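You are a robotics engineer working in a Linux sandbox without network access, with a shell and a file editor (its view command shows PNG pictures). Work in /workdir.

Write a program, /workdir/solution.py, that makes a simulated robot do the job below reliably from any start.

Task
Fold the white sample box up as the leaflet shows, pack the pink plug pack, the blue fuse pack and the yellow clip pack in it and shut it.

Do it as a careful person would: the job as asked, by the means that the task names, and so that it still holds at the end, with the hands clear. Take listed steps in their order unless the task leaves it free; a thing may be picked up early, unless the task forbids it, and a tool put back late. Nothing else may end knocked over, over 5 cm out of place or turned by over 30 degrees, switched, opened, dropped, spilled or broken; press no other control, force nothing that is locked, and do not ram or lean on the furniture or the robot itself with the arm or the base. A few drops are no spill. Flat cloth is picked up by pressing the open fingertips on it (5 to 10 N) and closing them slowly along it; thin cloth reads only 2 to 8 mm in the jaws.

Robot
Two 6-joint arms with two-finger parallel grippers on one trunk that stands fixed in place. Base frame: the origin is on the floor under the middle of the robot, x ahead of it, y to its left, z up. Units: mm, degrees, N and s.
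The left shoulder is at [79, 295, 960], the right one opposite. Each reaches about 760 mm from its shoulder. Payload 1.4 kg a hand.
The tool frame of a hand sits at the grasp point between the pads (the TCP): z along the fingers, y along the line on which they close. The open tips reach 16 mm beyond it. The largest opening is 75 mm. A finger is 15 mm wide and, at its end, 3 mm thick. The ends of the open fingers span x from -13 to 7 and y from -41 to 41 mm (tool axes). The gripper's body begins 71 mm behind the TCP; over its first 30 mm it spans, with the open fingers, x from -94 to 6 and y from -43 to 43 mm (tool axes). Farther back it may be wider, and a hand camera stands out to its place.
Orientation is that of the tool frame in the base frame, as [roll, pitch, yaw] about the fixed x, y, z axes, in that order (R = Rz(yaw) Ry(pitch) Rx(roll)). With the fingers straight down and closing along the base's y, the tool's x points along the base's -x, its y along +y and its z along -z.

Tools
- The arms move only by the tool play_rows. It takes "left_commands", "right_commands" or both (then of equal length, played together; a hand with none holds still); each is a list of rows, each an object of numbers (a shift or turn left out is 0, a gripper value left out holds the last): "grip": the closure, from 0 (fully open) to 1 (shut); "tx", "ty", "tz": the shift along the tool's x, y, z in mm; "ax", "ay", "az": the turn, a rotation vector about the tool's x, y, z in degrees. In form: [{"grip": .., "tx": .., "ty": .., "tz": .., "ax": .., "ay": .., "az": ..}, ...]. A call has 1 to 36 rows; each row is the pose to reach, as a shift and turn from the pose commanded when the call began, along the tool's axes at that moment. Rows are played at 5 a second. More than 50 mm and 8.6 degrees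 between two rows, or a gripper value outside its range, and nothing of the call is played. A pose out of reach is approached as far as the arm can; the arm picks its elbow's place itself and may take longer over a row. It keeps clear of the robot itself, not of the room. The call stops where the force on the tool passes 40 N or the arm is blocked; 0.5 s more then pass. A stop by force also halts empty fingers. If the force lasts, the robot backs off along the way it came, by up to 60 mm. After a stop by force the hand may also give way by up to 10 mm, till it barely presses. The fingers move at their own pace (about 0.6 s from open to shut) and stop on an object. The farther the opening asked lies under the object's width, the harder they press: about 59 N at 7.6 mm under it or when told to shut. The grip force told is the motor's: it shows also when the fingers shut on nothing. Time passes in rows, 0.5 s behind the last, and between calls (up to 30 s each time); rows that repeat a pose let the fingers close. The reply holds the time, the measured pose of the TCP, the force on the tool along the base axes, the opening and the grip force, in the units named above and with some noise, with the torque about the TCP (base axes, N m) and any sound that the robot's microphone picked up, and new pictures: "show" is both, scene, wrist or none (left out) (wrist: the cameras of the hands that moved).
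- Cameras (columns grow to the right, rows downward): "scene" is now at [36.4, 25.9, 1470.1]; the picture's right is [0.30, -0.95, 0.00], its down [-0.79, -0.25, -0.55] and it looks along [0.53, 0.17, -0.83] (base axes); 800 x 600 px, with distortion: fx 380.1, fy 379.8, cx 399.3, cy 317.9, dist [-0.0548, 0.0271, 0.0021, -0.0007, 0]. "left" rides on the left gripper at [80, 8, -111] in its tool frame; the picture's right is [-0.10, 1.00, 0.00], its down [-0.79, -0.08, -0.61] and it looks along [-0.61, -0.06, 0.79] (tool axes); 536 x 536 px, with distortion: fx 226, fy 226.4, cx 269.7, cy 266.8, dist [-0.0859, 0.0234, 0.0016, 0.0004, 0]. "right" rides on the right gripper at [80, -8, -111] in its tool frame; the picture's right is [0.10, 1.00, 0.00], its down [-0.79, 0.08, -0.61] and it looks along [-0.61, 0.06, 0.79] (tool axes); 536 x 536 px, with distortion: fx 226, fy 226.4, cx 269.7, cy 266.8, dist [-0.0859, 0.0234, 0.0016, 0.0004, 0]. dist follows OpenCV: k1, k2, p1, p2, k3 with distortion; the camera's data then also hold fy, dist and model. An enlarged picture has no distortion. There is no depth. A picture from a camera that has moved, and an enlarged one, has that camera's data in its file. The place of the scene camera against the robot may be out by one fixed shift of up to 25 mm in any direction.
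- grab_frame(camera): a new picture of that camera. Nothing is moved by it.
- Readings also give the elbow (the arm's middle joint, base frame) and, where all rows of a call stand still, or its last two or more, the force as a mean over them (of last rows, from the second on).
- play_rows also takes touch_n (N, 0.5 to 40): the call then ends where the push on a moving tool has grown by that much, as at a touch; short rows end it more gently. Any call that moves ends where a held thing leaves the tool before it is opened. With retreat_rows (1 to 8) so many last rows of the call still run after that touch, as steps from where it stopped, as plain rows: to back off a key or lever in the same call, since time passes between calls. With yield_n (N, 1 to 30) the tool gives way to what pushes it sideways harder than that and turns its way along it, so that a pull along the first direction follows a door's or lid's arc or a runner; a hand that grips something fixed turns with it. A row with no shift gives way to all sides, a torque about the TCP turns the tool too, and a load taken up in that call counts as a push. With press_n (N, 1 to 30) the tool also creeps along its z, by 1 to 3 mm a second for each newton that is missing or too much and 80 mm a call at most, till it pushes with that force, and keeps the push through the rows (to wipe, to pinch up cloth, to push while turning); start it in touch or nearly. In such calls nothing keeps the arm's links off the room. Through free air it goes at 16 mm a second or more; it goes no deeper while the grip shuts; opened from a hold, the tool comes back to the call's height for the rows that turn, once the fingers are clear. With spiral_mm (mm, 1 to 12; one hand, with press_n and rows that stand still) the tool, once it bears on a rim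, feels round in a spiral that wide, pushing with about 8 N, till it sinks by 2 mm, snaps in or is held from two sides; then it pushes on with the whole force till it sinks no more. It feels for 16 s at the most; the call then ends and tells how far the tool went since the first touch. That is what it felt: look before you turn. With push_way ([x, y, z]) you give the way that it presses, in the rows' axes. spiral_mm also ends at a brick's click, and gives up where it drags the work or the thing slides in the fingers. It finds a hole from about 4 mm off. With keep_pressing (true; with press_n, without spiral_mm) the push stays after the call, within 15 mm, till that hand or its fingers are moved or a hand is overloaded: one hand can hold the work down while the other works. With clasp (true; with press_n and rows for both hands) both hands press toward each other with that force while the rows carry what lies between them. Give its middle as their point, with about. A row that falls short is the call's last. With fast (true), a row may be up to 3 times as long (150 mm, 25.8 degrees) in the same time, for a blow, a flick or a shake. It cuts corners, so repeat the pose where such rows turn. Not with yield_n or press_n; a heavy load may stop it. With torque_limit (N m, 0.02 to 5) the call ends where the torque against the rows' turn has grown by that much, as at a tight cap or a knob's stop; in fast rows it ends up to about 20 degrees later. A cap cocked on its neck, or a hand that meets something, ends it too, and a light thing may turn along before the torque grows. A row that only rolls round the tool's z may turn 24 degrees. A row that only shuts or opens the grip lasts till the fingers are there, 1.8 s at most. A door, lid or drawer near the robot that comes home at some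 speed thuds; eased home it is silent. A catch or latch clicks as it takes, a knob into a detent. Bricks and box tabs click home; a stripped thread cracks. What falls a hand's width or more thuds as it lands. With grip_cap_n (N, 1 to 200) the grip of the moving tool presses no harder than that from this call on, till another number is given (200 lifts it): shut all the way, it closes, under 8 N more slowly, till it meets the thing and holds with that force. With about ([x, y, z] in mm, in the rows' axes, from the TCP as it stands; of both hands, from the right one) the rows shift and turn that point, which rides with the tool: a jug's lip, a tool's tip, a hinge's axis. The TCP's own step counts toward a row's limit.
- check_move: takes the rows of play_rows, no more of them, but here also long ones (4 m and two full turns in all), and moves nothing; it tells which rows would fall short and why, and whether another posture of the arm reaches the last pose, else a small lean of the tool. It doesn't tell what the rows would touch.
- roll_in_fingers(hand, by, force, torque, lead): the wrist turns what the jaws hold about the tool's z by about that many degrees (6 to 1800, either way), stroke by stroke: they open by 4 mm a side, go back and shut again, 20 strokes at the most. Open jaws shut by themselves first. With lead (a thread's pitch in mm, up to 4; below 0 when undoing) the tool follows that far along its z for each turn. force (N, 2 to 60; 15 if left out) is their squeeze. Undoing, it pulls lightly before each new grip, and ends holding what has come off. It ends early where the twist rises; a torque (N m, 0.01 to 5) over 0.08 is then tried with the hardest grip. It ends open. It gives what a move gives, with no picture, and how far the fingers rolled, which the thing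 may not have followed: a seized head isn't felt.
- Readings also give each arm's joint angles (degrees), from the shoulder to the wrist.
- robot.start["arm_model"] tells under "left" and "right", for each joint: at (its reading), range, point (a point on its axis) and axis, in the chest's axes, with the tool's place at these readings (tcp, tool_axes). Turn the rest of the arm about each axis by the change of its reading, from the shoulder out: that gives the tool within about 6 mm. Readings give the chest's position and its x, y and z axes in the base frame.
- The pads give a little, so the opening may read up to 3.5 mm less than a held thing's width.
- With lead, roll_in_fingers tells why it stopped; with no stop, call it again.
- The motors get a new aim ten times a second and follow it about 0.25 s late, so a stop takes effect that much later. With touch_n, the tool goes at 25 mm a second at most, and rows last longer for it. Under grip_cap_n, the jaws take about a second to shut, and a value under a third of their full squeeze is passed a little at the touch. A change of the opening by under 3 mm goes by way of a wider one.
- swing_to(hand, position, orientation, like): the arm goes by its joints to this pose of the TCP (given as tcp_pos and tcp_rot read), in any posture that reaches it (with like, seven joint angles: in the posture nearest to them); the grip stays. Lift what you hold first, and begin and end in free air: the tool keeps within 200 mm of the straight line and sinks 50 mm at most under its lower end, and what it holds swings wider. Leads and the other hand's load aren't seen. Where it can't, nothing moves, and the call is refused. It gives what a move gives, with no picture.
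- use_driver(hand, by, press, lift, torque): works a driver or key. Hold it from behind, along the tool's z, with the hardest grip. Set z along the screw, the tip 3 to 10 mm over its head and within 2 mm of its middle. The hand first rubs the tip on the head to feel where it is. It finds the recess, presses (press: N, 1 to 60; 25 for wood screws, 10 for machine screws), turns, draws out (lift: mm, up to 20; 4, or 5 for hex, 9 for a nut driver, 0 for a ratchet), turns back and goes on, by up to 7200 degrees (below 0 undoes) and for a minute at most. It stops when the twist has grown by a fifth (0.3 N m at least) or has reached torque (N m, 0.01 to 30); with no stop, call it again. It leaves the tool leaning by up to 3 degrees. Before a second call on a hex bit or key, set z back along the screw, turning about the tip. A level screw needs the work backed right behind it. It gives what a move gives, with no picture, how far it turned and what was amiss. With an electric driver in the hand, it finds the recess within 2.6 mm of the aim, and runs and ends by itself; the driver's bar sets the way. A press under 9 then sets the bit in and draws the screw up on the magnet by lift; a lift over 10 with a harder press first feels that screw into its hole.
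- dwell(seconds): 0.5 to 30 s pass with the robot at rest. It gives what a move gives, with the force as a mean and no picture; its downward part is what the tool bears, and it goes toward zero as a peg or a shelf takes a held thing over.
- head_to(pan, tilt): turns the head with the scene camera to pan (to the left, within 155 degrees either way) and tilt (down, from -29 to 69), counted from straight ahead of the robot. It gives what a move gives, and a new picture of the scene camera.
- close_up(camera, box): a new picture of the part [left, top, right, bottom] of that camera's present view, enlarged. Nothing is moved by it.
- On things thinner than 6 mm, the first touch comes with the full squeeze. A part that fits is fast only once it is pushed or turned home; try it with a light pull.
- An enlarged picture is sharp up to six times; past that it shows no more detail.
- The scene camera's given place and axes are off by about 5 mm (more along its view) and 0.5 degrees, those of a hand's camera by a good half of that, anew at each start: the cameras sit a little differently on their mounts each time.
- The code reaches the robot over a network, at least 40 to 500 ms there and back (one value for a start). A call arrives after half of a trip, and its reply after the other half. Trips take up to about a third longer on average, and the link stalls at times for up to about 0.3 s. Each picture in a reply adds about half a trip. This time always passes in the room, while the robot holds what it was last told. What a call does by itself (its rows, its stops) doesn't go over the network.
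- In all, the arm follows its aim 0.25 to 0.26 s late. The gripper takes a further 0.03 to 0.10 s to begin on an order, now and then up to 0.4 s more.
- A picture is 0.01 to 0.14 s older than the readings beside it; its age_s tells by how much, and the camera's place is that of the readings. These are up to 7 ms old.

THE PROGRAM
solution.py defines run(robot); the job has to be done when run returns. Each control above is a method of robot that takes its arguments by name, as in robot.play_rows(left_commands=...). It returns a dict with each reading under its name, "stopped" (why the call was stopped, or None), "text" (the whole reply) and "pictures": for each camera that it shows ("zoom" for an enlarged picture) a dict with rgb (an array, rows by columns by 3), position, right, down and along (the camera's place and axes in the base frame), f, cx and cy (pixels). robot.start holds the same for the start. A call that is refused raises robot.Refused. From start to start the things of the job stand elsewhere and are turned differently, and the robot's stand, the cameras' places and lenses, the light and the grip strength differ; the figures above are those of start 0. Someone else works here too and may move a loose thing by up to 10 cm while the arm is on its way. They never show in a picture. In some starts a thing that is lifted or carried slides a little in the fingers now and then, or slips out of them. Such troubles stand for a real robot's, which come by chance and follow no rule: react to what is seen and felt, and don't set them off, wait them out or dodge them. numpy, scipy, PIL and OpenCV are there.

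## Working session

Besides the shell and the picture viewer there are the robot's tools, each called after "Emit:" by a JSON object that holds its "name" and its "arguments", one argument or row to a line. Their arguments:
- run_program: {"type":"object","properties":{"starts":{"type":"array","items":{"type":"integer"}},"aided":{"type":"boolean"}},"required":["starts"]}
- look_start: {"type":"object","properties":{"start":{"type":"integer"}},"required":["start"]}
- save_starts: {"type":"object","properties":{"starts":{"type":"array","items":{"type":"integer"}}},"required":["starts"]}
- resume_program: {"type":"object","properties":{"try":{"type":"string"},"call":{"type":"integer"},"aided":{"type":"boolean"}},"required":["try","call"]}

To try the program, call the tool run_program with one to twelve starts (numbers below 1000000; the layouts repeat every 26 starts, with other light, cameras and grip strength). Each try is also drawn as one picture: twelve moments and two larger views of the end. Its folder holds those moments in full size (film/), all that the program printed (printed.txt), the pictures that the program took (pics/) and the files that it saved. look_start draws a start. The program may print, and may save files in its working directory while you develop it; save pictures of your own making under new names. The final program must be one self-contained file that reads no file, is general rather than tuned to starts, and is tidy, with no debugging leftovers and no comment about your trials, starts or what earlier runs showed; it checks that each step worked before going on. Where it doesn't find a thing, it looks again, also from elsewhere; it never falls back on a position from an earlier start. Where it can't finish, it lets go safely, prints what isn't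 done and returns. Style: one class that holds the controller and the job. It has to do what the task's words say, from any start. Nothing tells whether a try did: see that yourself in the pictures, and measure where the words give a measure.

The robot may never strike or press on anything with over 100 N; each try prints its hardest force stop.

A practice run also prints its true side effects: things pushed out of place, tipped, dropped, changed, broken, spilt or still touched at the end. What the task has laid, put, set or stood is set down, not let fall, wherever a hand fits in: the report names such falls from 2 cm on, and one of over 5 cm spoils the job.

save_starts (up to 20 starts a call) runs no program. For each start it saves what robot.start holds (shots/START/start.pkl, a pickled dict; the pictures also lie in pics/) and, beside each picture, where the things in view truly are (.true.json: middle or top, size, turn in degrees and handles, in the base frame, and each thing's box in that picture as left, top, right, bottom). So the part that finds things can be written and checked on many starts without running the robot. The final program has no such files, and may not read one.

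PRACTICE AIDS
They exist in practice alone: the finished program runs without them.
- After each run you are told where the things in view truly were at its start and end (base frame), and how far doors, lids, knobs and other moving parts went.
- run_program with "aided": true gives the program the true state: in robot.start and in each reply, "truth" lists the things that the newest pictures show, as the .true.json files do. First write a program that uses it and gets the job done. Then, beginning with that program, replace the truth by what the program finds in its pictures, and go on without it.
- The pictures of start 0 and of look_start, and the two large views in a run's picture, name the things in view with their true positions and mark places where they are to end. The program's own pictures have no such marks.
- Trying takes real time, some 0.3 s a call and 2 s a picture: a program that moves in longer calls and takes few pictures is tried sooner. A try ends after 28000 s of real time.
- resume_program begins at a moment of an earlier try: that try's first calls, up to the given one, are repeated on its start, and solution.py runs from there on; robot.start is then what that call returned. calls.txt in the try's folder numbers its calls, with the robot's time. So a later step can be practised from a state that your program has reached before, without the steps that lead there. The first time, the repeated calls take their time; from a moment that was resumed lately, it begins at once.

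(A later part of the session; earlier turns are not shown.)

```bash
cd /workdir && ls src && wc -l src/* && cat src/00_head.py && cat src/50_front.py
```

```text
00_head.py
10_arm.py
15_room.py
20_see.py
25_look.py
30_hold.py
35_shift.py
40_fold.py
45_ears.py
50_front.py
60_packs.py
70_lid.py
80_job.py
90_dev.py
   294 src/00_head.py
   165 src/10_arm.py
   131 src/15_room.py
   287 src/20_see.py
   218 src/25_look.py
    71 src/30_hold.py
    85 src/35_shift.py
   125 src/40_fold.py
    93 src/45_ears.py
   139 src/50_front.py
   211 src/60_packs.py
    60 src/70_lid.py
    42 src/80_job.py
   154 src/90_dev.py
  2075 total
"""Fold the white sample box, pack the three packs in it and shut it.

Frames: "base" is the robot's; "table" lies in the table top where the flat blank was first seen; "box" rides
on the underside of the box's floor, with y toward the lid and z up. Units are mm, degrees and N.
"""
from functools import cache
from itertools import product

import cv2
import numpy as np
from numpy.linalg import inv, norm
from scipy.ndimage import map_coordinates
from scipy.optimize import least_squares
from scipy.spatial.distance import cdist
from scipy.spatial.transform import Rotation

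HANDS = ("left", "right")

# The arm's links, and its joints' ranges from the shoulder to the wrist.
SHOULDER_OUT, UPPER_ARM, FOREARM, ELBOW_BEND, WRIST_LINK = 20.0, 264.0, 252.2, 13.76, 74.0
WRIST_TO_TCP = np.array([44.0, 0.0, 166.3])
JOINT_LOW = np.array([-140.0, -88.0, 26.0, -88.0, -88.0, -118.0])
JOINT_HIGH = np.array([140.0, 118.0, 175.0, 88.0, 88.0, 118.0])
JOINT_STIFFNESS = np.array([70.0, 70.0, 45.0, 12.5, 10.5, 10.5])  # N m / rad
JOINT_LAG = np.array([0.16, 0.32, 0.28, 0.24, 0.3, 0.27])  # by which friction keeps a joint short of its aim
MOST_GIVE = 102.0  # a call that ends with the hand much farther than this from its aim counts as blocked
PASSING_GIVE = 160.0
MOST_ROWS = 36
ELBOW_STEPS = (9.0, 18.0)  # a row's most for a stretched and for a bent elbow; faster, its friction reads as a force
DOWN = np.diag([-1.0, 1.0, -1.0])
TRUNK_FRONT, TRUNK_TOP = 168.0, 875.0
LEAFLET_LEAN, TABLE_SIDE = 28.0, 80.0
FULL_OPENING = 75.0
TIP = 16.0  # how far the fingertips reach beyond the TCP
OPEN_TIPS = np.array([[6.5, -38.9, 15.5], [6.5, 38.9, 15.5]])  # their corners that the hand's camera sees
FINGER_BACK = (-22.0, 0.0, 0.0)  # a point between the fingers' slanted backs

# The blank: each panel's parent, a point on its crease, the crease's axis, and its outline when flat.
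CARD = 3.0
CREASE_MOMENT = 1.55  # N mm that bend one mm of crease
PANELS = {
    "floor": (None, (0, 0), (1, 0), [(-71.5, -61.5), (71.5, -61.5), (71.5, 61.5), (-71.5, 61.5)]),
    "front": ("floor", (0, -61.5), (-1, 0), [(-72.8, -61.5), (-72.8, -104.6), (72.8, -104.6), (72.8, -61.5)]),
    "rim": ("front", (0, -104.6), (-1, 0), [(-68.7, -104.6), (-68.7, -111.3), (68.7, -111.3), (68.7, -104.6)]),
    "inner": ("rim", (0, -111.3), (-1, 0),
              [(-68.7, -111.3), (-66, -151.1), (-56.7, -151.1), (-54.7, -154), (-23.7, -154), (-21.7, -151.1),
               (21.7, -151.1), (23.7, -154), (54.7, -154), (56.7, -151.1), (66, -151.1), (68.7, -111.3)]),
    "back": ("floor", (0, 61.5), (1, 0), [(71.5, 61.5), (71.5, 104.7), (-71.5, 104.7), (-71.5, 61.5)]),
    "lid": ("back", (0, 104.7), (1, 0), [(67, 104.7), (67, 217.6), (-67, 217.6), (-67, 104.7)]),
    "flap": ("lid", (0, 217.6), (1, 0), [(62.3, 217.6), (50.7, 252), (-50.7, 252), (-62.3, 217.6)]),
}
for _side, _s in (("far", 1), ("near", -1)):
    for _name, _parent, _point, _axis, _outline in (
            ("side", "floor", (71.5, 0), (0, -1), [(71.5, -58.2), (114.5, -58.2), (114.5, 58.2), (71.5, 58.2)]),
            ("front ear", _side + " side", (94, -58.2), (-1, 0),
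             [(75.6, -58.2), (75.6, -113), (103, -113), (112.6, -93), (112.6, -58.2)]),
            ("back ear", _side + " side", (94, 58.2), (1, 0),
             [(112.6, 58.2), (112.6, 88), (103, 108.4), (75.6, 108.4), (75.6, 58.2)]),
            ("wing", "lid", (67, 161), (0, -1),
             [(67, 111), (74, 112.7), (80, 116.8), (87, 123.7), (94, 134.7), (102, 149), (102, 197.2), (67, 210.2)])):
        PANELS[_side + " " + _name] = (_parent, (_s * _point[0], _point[1]), (_axis[0], _s * _axis[1]),
                                       [(_s * x, y) for x, y in _outline][::_s])
MOST_BEND = {"front": 91, "rim": 92, "back": 91, "lid": 98, "near side": 92, "far side": 92}
SLOTS = [[(x, -56.5), (x, -52), (x + 37, -52), (x + 37, -56.5)] for x in (-57.5, 20.5)]

# The packs: each one's size, and two mixes of red, green and blue that are both large for its colour alone.
PACKS = {"pink plug pack": ((62, 36, 19), [(2, -2, 0), (0, -5, 6)]),
         "blue fuse pack": ((50, 30, 18), [(-1, 0, 1), (0, -2, 2)]),
         "yellow clip pack": ((55, 40, 19), [(0, 0.8, -0.8), (-2, 3, 0)])}
# Where they go in the box, each with its turn; mirrored will do as well. They have to leave room for the wings and flap.
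BERTHS = {"pink plug pack": (25, 23, 0), "blue fuse pack": (26, -23, 0), "yellow clip pack": (-36, 3, 90)}
STOWAGE = [(-63.5, -48), (63.5, -48), (63.5, 56), (-63.5, 56)]
CROWDED_BEYOND, CROWD_HEIGHT = 320.0, 75.0  # this far before the blank's floor, other things stand among the packs
CORNERS = np.array(list(product((-1, 1), repeat=3)))

# How light things look; two that are only one step apart may look alike.
CUT, BACKGROUND, STEEP, LEVEL = range(4)

# Pinching a panel: its width and the places along its crease that suit; the forces down, inward and of the grip.
PINCHES = {"near side": (43, (0, 22, -22, 45, -45)), "far side": (43, (0, 22, -22, 45, -45)),
           "near wing": (35, (-10, 3, -27)), "far wing": (35, (10, -3, 27)),
           "flap": (34.4, (0, 20, -20, 38, -38)), "rim": (46.5, (0,))}
PINCH_PUSH, PINCH_PULL, PINCH_GRIP = 22.0, 10.0, 15.0
TILTS = (0, 15, -15, 30, -30)
EAR_SWEEPS = {"far back ear": 153.0, "near back ear": 147.0, "far front ear": 138.0, "near front ear": 138.0}

# Strokes across a crease: the inner fingertip's place (outward, up), the inward roll, the opening, the push (inward,
# down), how near the hand has to come, and how many seconds it stays.
LOOSELY = 99.0


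def by_outer_tip(out, up, roll, opening, *others):
    return out - opening * np.cos(np.radians(roll)), up - opening * np.sin(np.radians(roll)), roll, opening, *others


def by_flap(back, rise, flap, off, opening, *others):
    """A row with the outer fingertip some way off the flap, at some angles of the back wall, the lid's rise and the flap."""
    tip = np.exp(1j * np.radians([90, back, 180 - rise, 180 - rise + flap])) @ [1.5, 43.2, 112.9, 21.5 - (1.5 + off) * 1j]
    return by_outer_tip(-123 - tip.real, tip.imag, rise - 65, opening, *others)


# The front wall: feeling for the table; getting under the wall's end and lifting it; standing the wall up by that end and
# tucking the end in or, if it is bent far already, taking it between the fingers; squeezing the two walls together;
# pulling the inner one down into the slots.
FEEL_TABLE = [(108, 25, -45, 0, 0, 0, LOOSELY, 0), (101, 10, -45, 0, 0, 0, 3, 0), (101, 0, -45, 0, 0, 2, LOOSELY, 0)]
WEDGE = [(99, 3.7, -45, 0, 0, 0, 1.7, 0), (81, 4.2, -45, 0, 1, 0, 6, 0), (66, 20, -45, 0, 2.5, -1.5, 12, 0),
         (56, 38, -42, 0, 3, -1.5, 10, 0), (46, 50, -38, 0, 2, -1.5, 10, 0), (31, 61, -34, 0, 2, -1, 10, 0),
         (14, 68, -30, 0, 2, 0, 10, 0), (-4, 68, -28, 0, 2.5, 1, 6, 1), (20, 68, -30, 0, 0, 0, LOOSELY, 0),
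         (64, 62, -35, 0, 0, 0, LOOSELY, 0)]
STAND_WALL = [(72, 51, -35, 0, 0, 0, LOOSELY, 0), (45, 51, -35, 0, 0, 0, 3, 0), (31, 58, -34, 10, 1, 0, 8, 0),
              (15, 63.5, -29, 20, 1.5, 0, 8, 0), (-1, 65, -24, 29, 2.5, 0.5, 5, 0)]
AT_RIM, RIM_LEVER = (2.8, 43.5, -22, 29, 0, 0, LOOSELY, 0), 21.0
KEEP_OVER = [by_outer_tip(6, 39, -20, 29, 1.5, 7.5, LOOSELY, 1)]
TUCK = [by_outer_tip(*row) for row in (
    (4, 43, -22, 24, 4, 1.5, LOOSELY, 1.4), (4, 38, -24, 23, 3.5, 8, LOOSELY, 0.6), (3.5, 33, -25, 22, 3, 10, LOOSELY, 1),
    (3.5, 28, -20, 23, 2.5, 10, LOOSELY, 6), (3.5, 19, 0, 28.2, 1.5, 7, LOOSELY, 6), (3.5, 6, 0, 28.2, 1, 4, 4, 0.6))]
FORK = [by_outer_tip(*row) for row in (
    (85, 50, -48, 20, 0, 0, LOOSELY, 0), (58, 20, -50, 20, 0, 0, 3, 0), (40, 27, -50, 20, 1, 0, 8, 0),
    (25, 33, -50, 20, 1.5, 0, 9, 0), (14, 35, -50, 20, 2.5, 0, 9, 0), (5, 35, -48, 30, 4, 0, 4, 0),
    (3, 36, -35, 30, 5, 0, LOOSELY, 0), (3, 37, -18, 22, 4.5, 2, LOOSELY, 0.6), (3, 36, -14, 22, 3.5, 6, LOOSELY, 0))]
FORK_DOWN = [by_outer_tip(*row) for row in (
    (3, 38, -14, 22, 4.5, 1, LOOSELY, 1.4), (3, 35, 0, 18, 4, 8, LOOSELY, 20), (3.5, 20, 0, 20, 2, 6, LOOSELY, 0.6),
    (3.5, 6, 0, 20, 1, 4, 4, 0.6))]
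ASTRIDE = [by_outer_tip(*row) for row in ((10, 66, 0, 40, 0, 0, LOOSELY, 0), (8, 7, 0, 36, 0, 0, 3, 0))]
SQUEEZE = [by_outer_tip(*row) for row in (
    (2.5, 6, 0, 17, 0, 0, LOOSELY, 0.6), (-3, 6, 0, 0, 0, 0, LOOSELY, 1.6), (4, 7, 0, 16, 0, 0, LOOSELY, 0.6),
    (5, 22, 0, 18, 0, 0, 4, 0))]
PULL_DOWN = [(-3, 22, 0, 0, 0, 0, LOOSELY, 1.4), (-3, 16, 0, 0, 0, 12, LOOSELY, 1), (-3, 11, 0, 0, 0, 18, LOOSELY, 1),
             (-3, 7, 0, 0, 0, 25, LOOSELY, 2)]
LEAVE_WALL = [by_outer_tip(*row) for row in (
    (-3, 7, 0, 0, 0, 12, LOOSELY, 1), (-3, 7, 0, 0, 0, 1, LOOSELY, 0), (10, 9, 0, 32, 0, 0, LOOSELY, 0.6),
    (14, 64, 0, 55, 0, 0, LOOSELY, 0))]
PRESS_RIM = [(-5, 58, 0, 0, 0, 0, 1.5, 0), (-5, 50, 0, 0, 0, 0, 1.5, 0), (-5, 46, 0, 0, 0, 2, LOOSELY, 0),
             (-5, 46, 0, 0, 0, 10, LOOSELY, 0.4), (-5, 46, 0, 0, 0, 20, LOOSELY, 1), (-5, 60, 0, 0, 0, 0, LOOSELY, 0)]

# The lid. The right hand tips the box by its front wall, keeps it from sliding, and then takes the lid's corner
# between its fingertips to fold the flap in. The left hand gets under the lid, turns it over, and then backs the box.
CLAMP = [(-17, 62, 0, 27, 0, 0, LOOSELY, 0), (-17, 52, 0, 27, 0, 0, 2.5, 0), (-17, 27, 0, 27, 0, 0, 3, 0),
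         (-3.3, 27, 0, 0, 0, 0, LOOSELY, 1)]
TIP_BOX = [(3.4, 31, -14, 0, 0, -1.5, LOOSELY, 0)]
HOLD_BOX = [(-3.3, 27, 0, 0, 0, 0, 2, 0), (-3.3, 27, 0, 0, 0, 12, LOOSELY, 0)]
STOP_FRONT = [by_outer_tip(*row) for row in (
    (-3.3, 27, 0, 0, 1.5, 0, LOOSELY, 0), (2, 27, 0, 24, 1, 0, LOOSELY, 0.6), (2, 40, -5, 28, 1, 0, LOOSELY, 0),
    (2.5, 38, -25, 38, 1.5, 0, LOOSELY, 0), (3.5, 35, -48, 36, 1.5, 0, LOOSELY, 0), (3.5, 35, -48, 22, 1.5, 0, LOOSELY, 0.4))]
UNDER_LID = [(188, 44, -45, 0, 0, 0, LOOSELY, 0), (180, 10, -45, 0, 0, 0, 4, 0), (130, 14, -45, 0, 0, 0, 9, 0),
             (122, 45, -45, 0, 0, -1.5, 9, 0)]
LIFT_LID = [(102, 76, -45, 0, 1, -1, 9, 0), (74, 94, -43, 0, 1, -1, 9, 0), (44, 101, -40, 0, 1.5, 0, 9, 0),
            (10, 102, -40, 0, 2, 0, 6, 0), (-12, 100, -42, 0, 2, 0.5, 6, 2), (50, 94, -42, 0, 0, 0, LOOSELY, 0),
            (88, 70, -45, 0, 0, 0, LOOSELY, 0), (140, 55, -45, 0, 0, 0, LOOSELY, 0)]
UNDER_BACK = [(140, 44, -45, 0, 0, 0, LOOSELY, 0), (80, 14, -45, 0, 0, 0, 6, 0), (28, 14, -45, 0, 0.5, 0, 4, 0),
              (24, 24, -45, 0, 1, -2, LOOSELY, 0)]
LIFT_BACK = [(20, 27, -43, 0, 4, -4, 4, 0), (12, 31, -38, 0, 5, -2, 4, 0), (4, 34, -30, 0, 6, 0, 3, 6),
             (40, 22, -45, 0, 0, 0, LOOSELY, 0), (140, 40, -45, 0, 0, 0, LOOSELY, 0)]
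TURN_LID = [(165, 55, -45, 0, 0, 0, LOOSELY, 0), (112, 58, -45, 0, 0, 0, LOOSELY, 0), (88, 92, -43, 0, 0.5, 0, 9, 0),
            (54, 116, -40, 0, 1, 0, 9, 0), (6, 127, -40, 0, 1.5, 0, 9, 0), (-28, 124, -42, 0, 2, 1, 6, 0),
            (-54, 112, -34, 0, 1.5, 1.5, 9, 0), (-70, 92, -28, 0, 1, 2, 3.5, 0)]
STOP_BACK = [(-62, 112, -28, 0, 0, 0, LOOSELY, 0), (30, 100, -12, 0, 0, 0, LOOSELY, 0), (30, 8, -8, 0, 0, 0, 3, 0),
             (12, 4, -8, 0, 0, 0, 2, 0), (12, -2, -8, 0, 0, 3, LOOSELY, 0), (12, 0, -8, 0, 0, 15, LOOSELY, 0)]
TAKE_FLAP = [by_outer_tip(34, 50, -48, 22, 0, 0, LOOSELY, 0), (30, 110, -45, 22, 0, 0, LOOSELY, 0),
             by_flap(91, 32, 58, 22, 34, 0, 0, LOOSELY, 0), by_flap(91, 32, 58, 9, 34, 0, 0, 2, 0),
             by_flap(91, 32, 64, 0, 34, 1.3, 2.2, LOOSELY, 0)]
FOLD_FLAP = [by_flap(89, 31, 74, 0, 34, 2.2, 2.5, 3, 0), by_flap(86, 28, 87, 0, 30.5, 3.2, 2.6, 3, 0),
             by_flap(86, 25, 98, 0, 27, 4, 2.6, 2.5, 0), by_flap(86, 21, 107, 0, 27, 4.8, 2.4, 2, 0),
             by_flap(86, 17, 107, 0, 27, 4.8, 2.2, 2.5, 0), by_flap(86, 13.5, 104, 0, 27, 4.2, 2, LOOSELY, 0)]
PRESS_LID = [by_outer_tip(*row) for row in (
    (-9, 48, -38, 30.5, 1, 2, LOOSELY, 0), (-6.5, 47, -25, 34, 0, 2.5, 3, 0), (-6.5, 46.5, -10, 34, 0, 4, LOOSELY, 0),
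    (-6.5, 46, -2.5, 34, 0, 9, LOOSELY, 3), (-6.5, 46, -2.5, 34, 0, 0, LOOSELY, 0), (-6.5, 75, 0, 34, 0, 0, LOOSELY, 0))]

# Who works at which crease and which way round; the rows and the spots on the table that a step needs room for.
AT_FRONT, AT_BACK = ("right", "front", 1), ("left", "back", -1)
STRADDLES = {"front": ({AT_FRONT: [WEDGE[0], STAND_WALL[-1], FORK[1], TUCK[-1], PRESS_RIM[0]]},
                       [(0, -140, 5), (0, -165, 5), (0, -182, 20), (0, 25, 0)]),
             "lid": ({AT_FRONT: [CLAMP[0], TAKE_FLAP[1], TAKE_FLAP[2], FOLD_FLAP[-1], PRESS_LID[-1]],
                      AT_BACK: [UNDER_LID[0], TURN_LID[4], TURN_LID[-1], STOP_BACK[1], STOP_BACK[-1]]}, [(0, 75, 0)])}


class Stuck(Exception):
    """A step that could not be done."""


class Astray(Stuck):
    """An attempt that was broken off; it may be made again after a new look."""


def other(hand):
    return HANDS[hand == "left"]


def turn(axis, angles):
    """The rotation about x, y or z by an angle, or by each of many."""
    k, angles = "xyz".index(axis), np.radians(angles)
    i, j = (k + 1) % 3, (k + 2) % 3
    matrix = np.zeros(np.shape(angles) + (3, 3))
    matrix[..., k, k], matrix[..., i, i], matrix[..., j, j] = 1.0, np.cos(angles), np.cos(angles)
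    matrix[..., j, i], matrix[..., i, j] = np.sin(angles), -np.sin(angles)
    return matrix


def pose(position=(0, 0, 0), rotation=np.eye(3)):
    position, rotation = np.asarray(position, float), np.asarray(rotation, float)
    matrix = np.zeros(np.broadcast_shapes(position.shape[:-1], rotation.shape[:-2]) + (4, 4))
    matrix[..., :3, :3], matrix[..., :3, 3], matrix[..., 3, 3] = rotation, position, 1.0
    return matrix


def from_step(step):
    """The pose of a shift and a rotation vector."""
    step = np.array(step, float)
    return pose(step[..., :3], Rotation.from_rotvec(step[..., 3:], degrees=True).as_matrix())


def to_step(matrix):
    return np.concatenate([matrix[..., :3, 3], Rotation.from_matrix(matrix[..., :3, :3]).as_rotvec(degrees=True)], -1)


def placed(points, rotation, point_in_tool):
    """The tool poses that bring a point of the tool to given points."""
    return pose(np.asarray(points, float) - (rotation @ np.asarray(point_in_tool, float)[..., None])[..., 0], rotation)


def apply(matrix, points):
    return np.asarray(points, float) @ matrix[:3, :3].T + matrix[:3, 3]


def unit(vectors):
    vectors = np.asarray(vectors, float)
    return vectors / np.maximum(norm(vectors, axis=-1, keepdims=True), 1e-9)


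def moved_by(matrices, points):
    """Some points, as each of many poses moves them."""
    return np.asarray(points, float) @ np.swapaxes(matrices[..., :3, :3], -1, -2) + matrices[..., None, :3, 3]


def borders(outline):
    """The lines (a, b, c) around an outline's convex hull, with ax + by + c below zero inside."""
    corners = cv2.convexHull(np.float32(outline)[:, :2].copy())[:, 0].astype(float)
    normals = unit(np.roll(corners, -1, 0) - corners)[:, ::-1] * [1, -1]
    return np.c_[normals, -(corners * normals).sum(1)]


def outside(outline, points):
    """How far points lie outside an outline's convex hull, seen from above."""
    lines = borders(outline)
    return (points[..., :2] @ lines[:, :2].T + lines[:, 2]).max(-1)


def apart(one, other):
    """How unlike two poses are, with a degree weighed like a millimetre."""
    return norm(to_step(inv(one) @ other))


# Out of the scene camera's view; from there the left hand's camera sees the box from its end.
PARKED = {"left": pose([320, 400, 1000], turn("z", -64) @ turn("y", -40) @ DOWN),
          "right": pose([230, -430, 1000], turn("z", 42) @ DOWN)}


class BoxJob:
    """The controller and the job."""

    def __init__(self, robot):
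        self.robot = robot
        self.reading = robot.start
        chest = np.array(robot.start["chest position"])
        self.shoulder = {h: chest + [*robot.start["arm_model"][h]["point"][0][:2], 0.0] for h in HANDS}
        self.command = {h: self.read_pose(h) for h in HANDS}
        self.aimed = {h: self.inverse(h, self.command[h]) for h in HANDS}
        self.lead = {h: np.zeros(6) for h in HANDS}
        self.sag = {h: np.zeros(6) for h in HANDS}
        self.opening = {h: FULL_OPENING for h in HANDS}
        self.holder = None
        self.unsure = set()
        self.joint_error = {h: np.zeros(6) for h in HANDS}
        self.arm_base = {h: pose() for h in HANDS}
        self.mount = {h: inv(self.read_pose(h)) @ self.camera_pose(robot.start["pictures"][h]) for h in HANDS}
        self.mount_error = {h: np.zeros(6) for h in HANDS}
        self.sightings = {h: [] for h in HANDS}
        self.sighted_at = {}
        self.tip_rays = {h: [] for h in HANDS}
        self.lens = dict(robot.start["pictures"])
        self.scene_base = pose()
        self.table = pose()
        self.box = pose()
        self.leaflet = pose()
        self.angle = dict.fromkeys(PANELS, 0.0)
        self.ground = self.box_points()
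        self.packs = {}
        self.set_down = set()
        self.clear = 0.0
        self.clicks = 0
        self.rim_turned = False
        self.presses_home = 0
        self.setbacks = 0

    # ---------------------------------------------------------------- working across a crease

    def straddling(self, way, rows):
        """Poses and aims of a hand that closes across a crease.

        A row holds the place of the inner fingertip (outward, up), the inward roll, the opening, and the push
        (inward, down).
        """
        hand, crease, flip, tilt = way
        out, up, roll, opening, inward, down = np.array([row[:6] for row in rows], float).T
        upright, zero = turn("x", tilt) @ turn("z", 90 * flip) @ DOWN, 0 * roll
        inner = np.c_[zero + np.clip(-40 * upright[2, 0], -6, 7), flip * opening / 2, zero + TIP]
        tools = crease[..., None, :, :] @ placed(np.c_[out, zero, up], turn("y", -roll) @ upright, inner)
        return tools, self.pushing(hand, tools, np.c_[-inward, zero, -down] @ inv(crease[..., :3, :3]), inner)

    def straddle_room(self, way, rows):
        tools, aims = self.straddling(way, rows)
        return np.minimum(self.reach_room(way[0], tools) - 3, self.reach_room(way[0], aims)).min(-1)

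    def straddle_way(self, step, post):
        """A hand, its crease and its way round, with the tilt that suits a step best."""
        (hand, panel, flip), rows = post, STRADDLES[step][0][post]

        def merit(way):
            bulk = self.bulk(hand, self.straddling(way, rows)[0], 30)
            return min(self.straddle_room(way, rows), self.world_gap(bulk).min() + 10, 15) - 0.25 * abs(way[3] - 8 * flip)

        return max(((hand, self.crease_frame(panel), flip, tilt) for tilt in range(-32, 33, 4)), key=merit)

    def follow(self, way, rows, **options):
        """Go through rows under light loads, and make up for what the soft arm falls short by.

        Each row also tells how near the hand has to come, and how many seconds it stays. Returns by how much the
        last row was missed.
        """
        hand, extra, hold = way[0], np.zeros(3), inv(self.box) @ self.aim(other(way[0]))
        for tool, aim, (_, _, _, opening, _, down, near, stay) in zip(*self.straddling(way, rows), rows):
            extra = extra * (near < LOOSELY or down > 0)
            for _ in range(4):
                done = self.move(hand, [pose(extra) @ aim], 12.0, opening, int(5 * stay), **options)
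                miss = apply(tool, (0, 0, TIP)) - self.tip(hand)
                if not done:
                    self.press_anew(other(hand), hold)
                    continue
                extra = np.clip(extra + np.clip(0.6 * miss, -5, 5) * (1, 1, near < LOOSELY), -16, 16)
                if norm(miss) < near:
                    break
            if norm(miss) > near + 12:
                raise Astray("something was in the %s hand's way" % hand)
        return norm(miss)

    def press_anew(self, hand, aim):
        """Card that slides between the fingers stops both arms; after that, but no other stop, the holding hand goes on."""
        for _ in range(3):
            if "left the tool" in self.reading["stopped"] and self.move(hand, [aim], 12.0):
                return
        raise Astray("the arms were stopped")

    def begin(self, way, rows, go, **options):
        """Go to the first of some rows, and follow the others."""
        go(way[0], self.straddling(way, rows)[0][0], rows[0][3])
        self.follow(way, rows[1:], **options)

    # ---------------------------------------------------------------- the front wall

    def hold_floor(self, way, rows, go):
        """Press the box's floor down with the left hand, clear of some rows of the right one."""
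        stroke = 0, "right", *self.straddling(way, rows), [row[3] for row in rows]
        self.hold_for([stroke], [(0, 15), (0, 25), (0, 35)], 16, [{}], go)

    def lift_front(self):
        """Get under the front wall's bent end and raise the wall; it sinks back about halfway."""
        self.make_room("front")
        way = self.straddle_way("front", AT_FRONT)
        self.hold_floor(way, WEDGE, self.approach)
        self.begin(way, FEEL_TABLE, self.travel)
        level = np.clip(self.tip("right") - apply(self.straddling(way, FEEL_TABLE)[0][-1], (0, 0, TIP)), -2, 6)[2]
        self.follow(way, [(out, up + level, *rest) for out, up, *rest in WEDGE])
        self.angle["front"] = 46

    def push_over(self, way):
        """Turn the standing wall's end over, pushing a little harder whenever it does not give.

        The push keeps square to the lever from the rim's crease, as a steeper one would slide off or bend the inner
        crease instead. On too short a lever it is flatter, so that the fingertip slides up.
        """
        pivot, force, last = apply(self.straddling(way, [AT_RIM])[0][0], (0, 0, TIP)), 4.0, 0.0
        for _ in range(18):
            out, _, up = (self.tip("right") - pivot) @ way[1][:3, :3]
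            lean, short = np.arctan2(-out, up), max(RIM_LEVER - np.hypot(out, up), 0)
            if lean > np.radians(85):
                self.rim_turned = True
                return self.follow(way, KEEP_OVER)
            force, last = min(force + 1.3 * (lean < last + 0.2), 17), lean
            slope = np.clip(lean + 0.07 - 0.06 * short, 0, 1.27)
            self.follow(way, [np.add(AT_RIM, (-RIM_LEVER * np.sin(lean), RIM_LEVER * np.cos(lean), 0, 0,
                                              force * np.cos(slope), force * np.sin(slope), 0, 0))])
        raise Astray("the front wall's end would not turn over")

    def roll_front(self):
        """Roll the front wall's end over the ears and down into the box, till its tabs click into their slots.

        The ears of sagging sides stand too high for the rim, so the left hand first keeps the sides upright. Upright
        sides pinch the inner wall, so it then goes over to the floor.
        """
        self.make_room("front")
        way, caught, clicks = self.straddle_way("front", AT_FRONT), self.front_caught(), self.clicks
        if caught:
            self.hold_floor(way, ASTRIDE, self.approach)
            self.begin(way, ASTRIDE, self.travel, grip_cap_n=40)
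        else:
            over, down = (FORK, FORK_DOWN) if self.rim_turned or self.bent("rim") > 52 else (STAND_WALL, TUCK)
            self.press_ears(["far back ear", "near back ear"], 16)
            self.begin(way, over, self.travel, grip_cap_n=40)
            if over is STAND_WALL:
                self.push_over(way)
            self.angle.update({"front": 90, "rim": 90, "near side": 88, "far side": 88, "near front ear": 90, "far front ear": 90})
            self.hold_floor(way, down, self.travel)
            self.follow(way, down)
        self.follow(way, SQUEEZE)
        self.follow(way, PULL_DOWN, grip_cap_n=13)
        self.follow(way, LEAVE_WALL, grip_cap_n=40)
        if caught or self.clicks > clicks:
            self.follow(way, PRESS_RIM)
        self.presses_home += caught

    def front_caught(self):
        """Whether the front wall stands, as it does only with its tabs in the slots."""
        return self.angle["front"] > 76 and self.bent("rim") > 80

    def front_locked(self):
        """Whether the wall stands, and its tabs were heard to click or else were pressed home twice more."""
        return self.front_caught() and max(self.clicks, self.presses_home) >= 2

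    def fold_front(self):
        self.bend("rim", 80, 1, 11, "front")
        self.repeat(self.lift_front, ["rim", "front"], lambda: self.angle["front"] > 35, 5, "the box's front wall would not rise")
        self.repeat(self.roll_front, ["rim", "front"], self.front_locked, 8, "the box's front wall would not lock")
        self.angle.update(front=90, rim=90)
```

```bash
cd /workdir && cat src/40_fold.py && cat src/80_job.py && cat src/30_hold.py
```

```text
    # ---------------------------------------------------------------- folding a panel with one hand

    @staticmethod
    def crease_frame(panel, along=0.0):
        """A frame on the table under a panel's crease, with x toward its free edge."""
        _, point, axis, _ = PANELS[panel]
        return pose([*point, 0], turn("z", np.degrees(np.arctan2(axis[0], -axis[1])))) @ pose([0, along, 0])

    def pinch_poses(self, way, inset, rows, most=MOST_GIVE):
        """Poses and aims of a hand whose inner fingertip stands on the card, inset from a crease.

        A row holds the inward roll, the opening, the tip's height over the card, the push down, the pull inward
        and the share of the push that the outer fingertip bears.
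        """
        hand, crease, flip, tilt = way
        roll, opening, height, down, inward, share = np.array(rows, float).T
        upright, zero = turn("x", tilt) @ turn("z", 90 * flip) @ DOWN, 0 * roll
        inner = np.c_[zero + np.clip(-40 * upright[2, 0], -6, 7), flip * opening / 2, zero + TIP]
        lift = CARD + height + 2 * np.sin(np.radians(np.maximum(roll, 0)))
        tools = crease[..., None, :, :] @ placed(np.c_[zero - inset, zero, lift], turn("y", -roll) @ upright, inner)
        forces = np.c_[-inward, zero, -down] @ inv(crease[..., :3, :3])
        return tools, self.pushing(hand, tools, forces, inner - np.outer(share * flip * opening, [0, 1, 0]), most)

    def pinch_room(self, way, inset, rows):
        """The poses of a pinch, and how much room the arm has at each."""
        tools, aims = self.pinch_poses(way, inset, rows, PASSING_GIVE)
        tips = self.ground_room(moved_by(way[1], [(-inset, 0, 0), (FULL_OPENING - inset + 2, 0, 1)])).min(-1, keepdims=True)
        return tools, np.minimum(np.minimum(self.reach_room(way[0], tools) - 3, self.reach_room(way[0], aims)), tips)

    def pinch_strength(self, way, inset):
        """The share of a pinch's usual forces that the soft arm can bring up."""
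        tools, aims = self.pinch_poses(way, inset, [(0, FULL_OPENING, 0, PINCH_PUSH, PINCH_PULL, 0)], np.inf)
        return min(1.0, 0.85 * PASSING_GIVE / norm((aims - tools)[0, :3, 3]))

    @staticmethod
    def pinched_angle(width, inset, roll, opening):
        """How far a panel is bent when the outer finger bears on it."""
        beyond = opening - inset * np.cos(np.radians(roll)) - CARD / 2
        if beyond > 0:
            return roll + np.degrees(np.arccos(min(beyond / width, 1)))
        return roll + 90 + np.degrees(np.arctan2(-beyond, inset * np.sin(np.radians(roll)) + CARD))

    def plan_pinch(self, panel, inset, openings):
        """How far a pinch can roll, and the hand, place, way round and tilt that suit it best."""
        rolls, ears_count = np.arange(-2, 31, 4), panel != "rim" and self.angle["far back ear"] > 45
        others = [n for n in self.raised() if (ears_count if n.endswith(" ear") else not self.rides_on(n, [panel]))]
        rows = [(r, openings[int(r > 10)], 0, PINCH_PUSH, PINCH_PULL, 0) for r in rolls]
        best = (-np.inf, 0, None)
        choices = list(product(TILTS, HANDS, enumerate(PINCHES[panel][1]), (1, -1)))
        for (tilt, hand, (rank, along), flip), whim in zip(choices, self.whims(len(choices))):
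            way = hand, self.crease_frame(panel, along), flip, tilt
            heading = (inv(self.box @ way[1]) @ self.where(hand))[1, 0]
            bonus = whim + 3 * (hand == "left") - flip * heading - 0.7 * rank - 0.25 * abs(tilt - 22 * flip * (panel == "rim"))
            if 35 + bonus <= best[0]:
                continue
            tools, room = self.pinch_room(way, inset, rows)
            if room[0] > 0:
                bulk = self.bulk(hand, tools, openings[1])
                room = np.min([room, self.world_gap(bulk) - 3] + [self.card_gap(bulk, [n]) - 3 for n in others], 0)
            top = rolls[np.cumprod(room > 0) > 0].max(initial=-99)
            score = min(top, 30) + min(room[0], 20) / 4 + bonus + 20 * (self.pinch_strength(way, inset) - 1)
            if score > best[0]:
                best = (score, top, way)
        return best[1:]

    def pinch(self, panel, goal, seconds):
        """Stand one fingertip beside a crease, take the panel's edge with the other, and roll and close the hand.

        The edge slides up the pad, and lets the jaws close, only once the panel stands steeply between them.
        """
        width, bent = PINCHES[panel][0], max(self.bent(panel), 0)
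        rise = np.sin(np.radians(bent))
        edge = width * np.cos(np.radians(bent)) + CARD / 2 * rise
        inset = min(FULL_OPENING - 5 - edge, width + 6)
        span, wide, push = inset + edge, FULL_OPENING, np.interp(bent, (20, 50), (PINCH_PUSH, 17))
        top, way = self.plan_pinch(panel, inset, (span, span - 10 - 40 * rise))
        if top < 14:
            raise Astray("the box's %s is out of reach" % panel)

        def aims_for(rows, most=MOST_GIVE):
            return list(self.pinch_poses(way, inset, rows, most)[1])

        steep = np.degrees(np.arcsin(min(rise + inset / width * np.sin(np.radians(top)), 1)))
        jammed = inset * np.cos(np.radians(top)) + width * np.cos(np.radians(steep))
        shut = max((w for w in range(4, 66) if self.pinched_angle(width, inset, top, w) >= goal), default=4)
        hand, shut = way[0], max(shut, (jammed - 9) * (steep < 32))
        likely = np.interp(steep, (35, 62), (max(jammed, shut), shut))
        above, *landing = self.pinch_poses(way, inset - 4.5, [(-2.3, wide, z, 0, 0, 0) for z in (12 + width * rise, 4, 0, -4, -9)])[0]
        self.approach(hand, above, wide)
        self.push(hand, landing + aims_for([(-2.3, wide, 0, 0.8 * push, 2, 0.35)]), 12.0)

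        rolls, pull = np.linspace(3, top, 2 + int(top / 8)), np.interp(bent, (15, 30), (PINCH_PULL, 0.6 * PINCH_PULL))
        rows = [(-2.3, span, 0, push, pull * t, 0.45 - 0.3 * t) for t in (0.4, 0.6, 0.7, 0.8, 0.9, 1)]
        rows += [(r, max(span - r * (0.3 + 0.8 * rise), likely), 0, push, np.interp(r, (10, 25), (pull, 4)), -0.1) for r in rolls]
        aims = aims_for(rows, np.r_[[MOST_GIVE] * 5, np.interp([0, *rolls], (10, 25), (PASSING_GIVE, 125))][:, None])
        aims += aims_for([(top, max(likely, shut + 8), 0, push, 2, 0)] * 6)
        grip = PINCH_GRIP * self.pinch_strength(way, inset)
        release = aims_for([(top, w, 0, down, 0, 0) for w, down in (((likely + wide) / 2, 16), (wide, 14), (wide, 12), (wide, 8), (wide, 0))])
        if steep > 66:
            self.push(hand, aims + aims_for([(top, shut, 0, 14, 2, 0)], 70), 40.0, shut, grip_cap_n=grip)
            self.wait(seconds)
            self.push(hand, release, 40.0, wide)
        else:
            aims += aims[-1:] * (MOST_ROWS - len(self.rows_for(hand, aims + release, 40.0, 0)[0]))
            self.push(hand, aims + release, 40.0, [shut] * len(aims) + [wide] * len(release), grip_cap_n=grip)
        self.push(hand, aims_for([(top - 8, wide, 15, 0, 0, 0), (0, wide, 65, 0, 0, 0)]))

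    def bent(self, panel):
        """How far a panel is bent; the narrow rim counts with both its creases."""
        return self.angle[panel] * (1 + (panel == "rim"))

    def bend(self, panel, goal, seconds, enough, *later):
        """Bend a panel toward one angle, for some seconds, till it springs back no farther than to another.

        Each time it falls just short, it is bent farther and a little less will do.
        """
        def act():
            close.append(self.bent(panel) > 0.9 * enough)
            self.make_room(panel, *later)
            self.pinch(panel, goal + 4 * sum(close), seconds)

        close = []
        self.repeat(act, [panel], lambda: self.bent(panel) >= enough * 0.98 ** sum(close), 10,
                    "the box's %s would not fold up" % panel)

    # ---------------------------------------------------------------- the job

    def get_ready(self):
        for hand in HANDS:
            self.swing(hand, PARKED[hand])
        self.find_blank()
        self.find_leaflet()
        self.find_packs(list(PACKS))
        self.survey_table()
        for hand in HANDS:
            self.repeat(lambda: self.calibrate(hand), [], lambda: self.calibrated(hand), 3,
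                        "the %s hand's camera did not see the box" % hand)

    def fold_sides(self):
        self.bend("near side", 142, 12, 74)
        self.bend("far side", 142, 12, 74, "far front ear", "front")

    def fold_ears(self):
        for ear in EAR_SWEEPS:
            self.fold_ear(ear, "far front ear", "front")
        for side in ("far side", "near side"):
            self.right_side(side)

    def fold_lid_edges(self):
        self.bend("near wing", 166, 8, 91, "flap", "far wing", "lid")
        self.bend("far wing", 166, 8, 91, "flap", "lid")
        self.bend("flap", 104, 2, 50, "lid")

    def run(self):
        steps = [("finding the box and the packs", self.get_ready), ("folding the sides up", self.fold_sides),
                 ("folding the ears in", self.fold_ears), ("locking the front wall", self.fold_front),
                 ("folding the lid's wings and flap", self.fold_lid_edges), ("packing", self.pack_box),
                 ("shutting the box", self.shut_box)]
        while steps:
            try:
                steps[0][1]()
            except (Stuck, self.robot.Refused) as why:
                self.clear_hands()
                print("Stopped: %s. Not done: %s." % (why, ", ".join(name for name, _ in steps)))
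                return
            steps.pop(0)
        print("The box is folded, packed and shut.")
    # ---------------------------------------------------------------- holding the box down

    @staticmethod
    def merged(*bulks):
        """One set of balls out of several, each of which may hold many poses."""
        return (np.vstack([c.reshape(-1, 3) for c, _ in bulks]),
                np.concatenate([np.broadcast_to(r, c.shape[:-1]).ravel() for c, r in bulks]))

    def raised(self, angles=None):
        """The panels that do not lie flat."""
        return [n for n in PANELS if self.panel_pose(n, angles)[2, 2] < 0.99]

    def plan_hold(self, hand, spots, force, work, stages):
        """The best pose in which shut fingers press on one of some spots, and how much room it has.

        It keeps clear of the balls that the working hand sweeps, and of the panels at each of some stages.
        """
        spot, way, lean, spin = (a.ravel() for a in np.meshgrid(
            range(len(spots)), np.arange(0, 360, 15), np.arange(10, 59, 8), np.arange(0, 360, 30)))
        rotations = turn("z", way) @ turn("y", lean) @ turn("z", spin) @ DOWN
        corners = np.c_[np.clip(-40 * rotations[:, 2, :2], (-6, -2.7), (7, 2.7)), np.full(len(spot), TIP)]
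        tools = placed(np.array([[*s, CARD] for s in spots])[spot], rotations, corners)
        aims = self.pushing(hand, tools, [0, 0, -force])
        room = np.minimum(self.reach_room(hand, tools), self.reach_room(hand, aims) + 12)
        cost = 0.12 * lean + 1.0 * spot + self.whims(len(spot))
        best = (-np.inf, -np.inf, None)
        for k in np.argsort(cost - np.minimum(room, 25)):
            if min(room[k], 25) - cost[k] <= best[0]:
                break
            bulk = self.bulk(hand, tools[k], 0)
            least = min(25, room[k], self.world_gap(bulk) + 5, self.gap(bulk, work) - 12)
            if least - cost[k] > best[0]:
                least = min(least, self.gap(self.bulk(hand, aims[k], 0), work) - 10,
                            *(self.card_gap(bulk, self.raised(s), s) + 15 for s in stages if self.raised(s)))
            if least - cost[k] > best[0]:
                best = (least - cost[k], least, tools[k])
        return best[1:]

    def hold_for(self, strokes, spots, force, stages, go):
        """Choose one of some strokes, and press the box down with the other hand, clear of it.

        A stroke is its merit, its hand, and that hand's poses, aims and openings.
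        """
        best, tried = (-np.inf, None, None), []
        for stroke in strokes:
            merit, hand, tools, aims, openings = stroke[:5]
            if merit <= best[0] or len(tried) == 8:
                break
            if any(h == hand and norm(to_step(inv(t) @ tools[0])[3:]) < 35 for h, t in tried):
                continue
            tried.append((hand, tools[0]))
            some = np.linspace(0, len(tools) - 1, 5).round().astype(int)
            work = self.merged(*[self.bulk(hand, np.array([tools[k], aims[k], pose([0, 0, 45]) @ tools[k]]), openings[k])
                                 for k in some])
            room, hold = self.plan_hold(other(hand), spots, force, work, stages)
            if room > 5 and merit + min(room - 18, 0) > best[0]:
                best = (merit + min(room - 18, 0), stroke[1:], hold)
        _, stroke, hold = best
        if stroke is None:
            raise Astray("there is no room for both hands at the box")
        holder = other(stroke[0])
        go(holder, pose([0, 0, 14]) @ hold, 0)
        self.move(holder, [pose([0, 0, -4]) @ hold, self.pushing(holder, hold, [0, 0, -force])], 10.0)
        self.holder = holder
        return stroke

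    def let_up(self, hand):
        """Take the load off the holding hand and lift it a little."""
        tool, self.holder = inv(self.box) @ self.where(hand), None
        self.move(hand, [tool, pose([0, 0, 18]) @ tool], 14.0)
```

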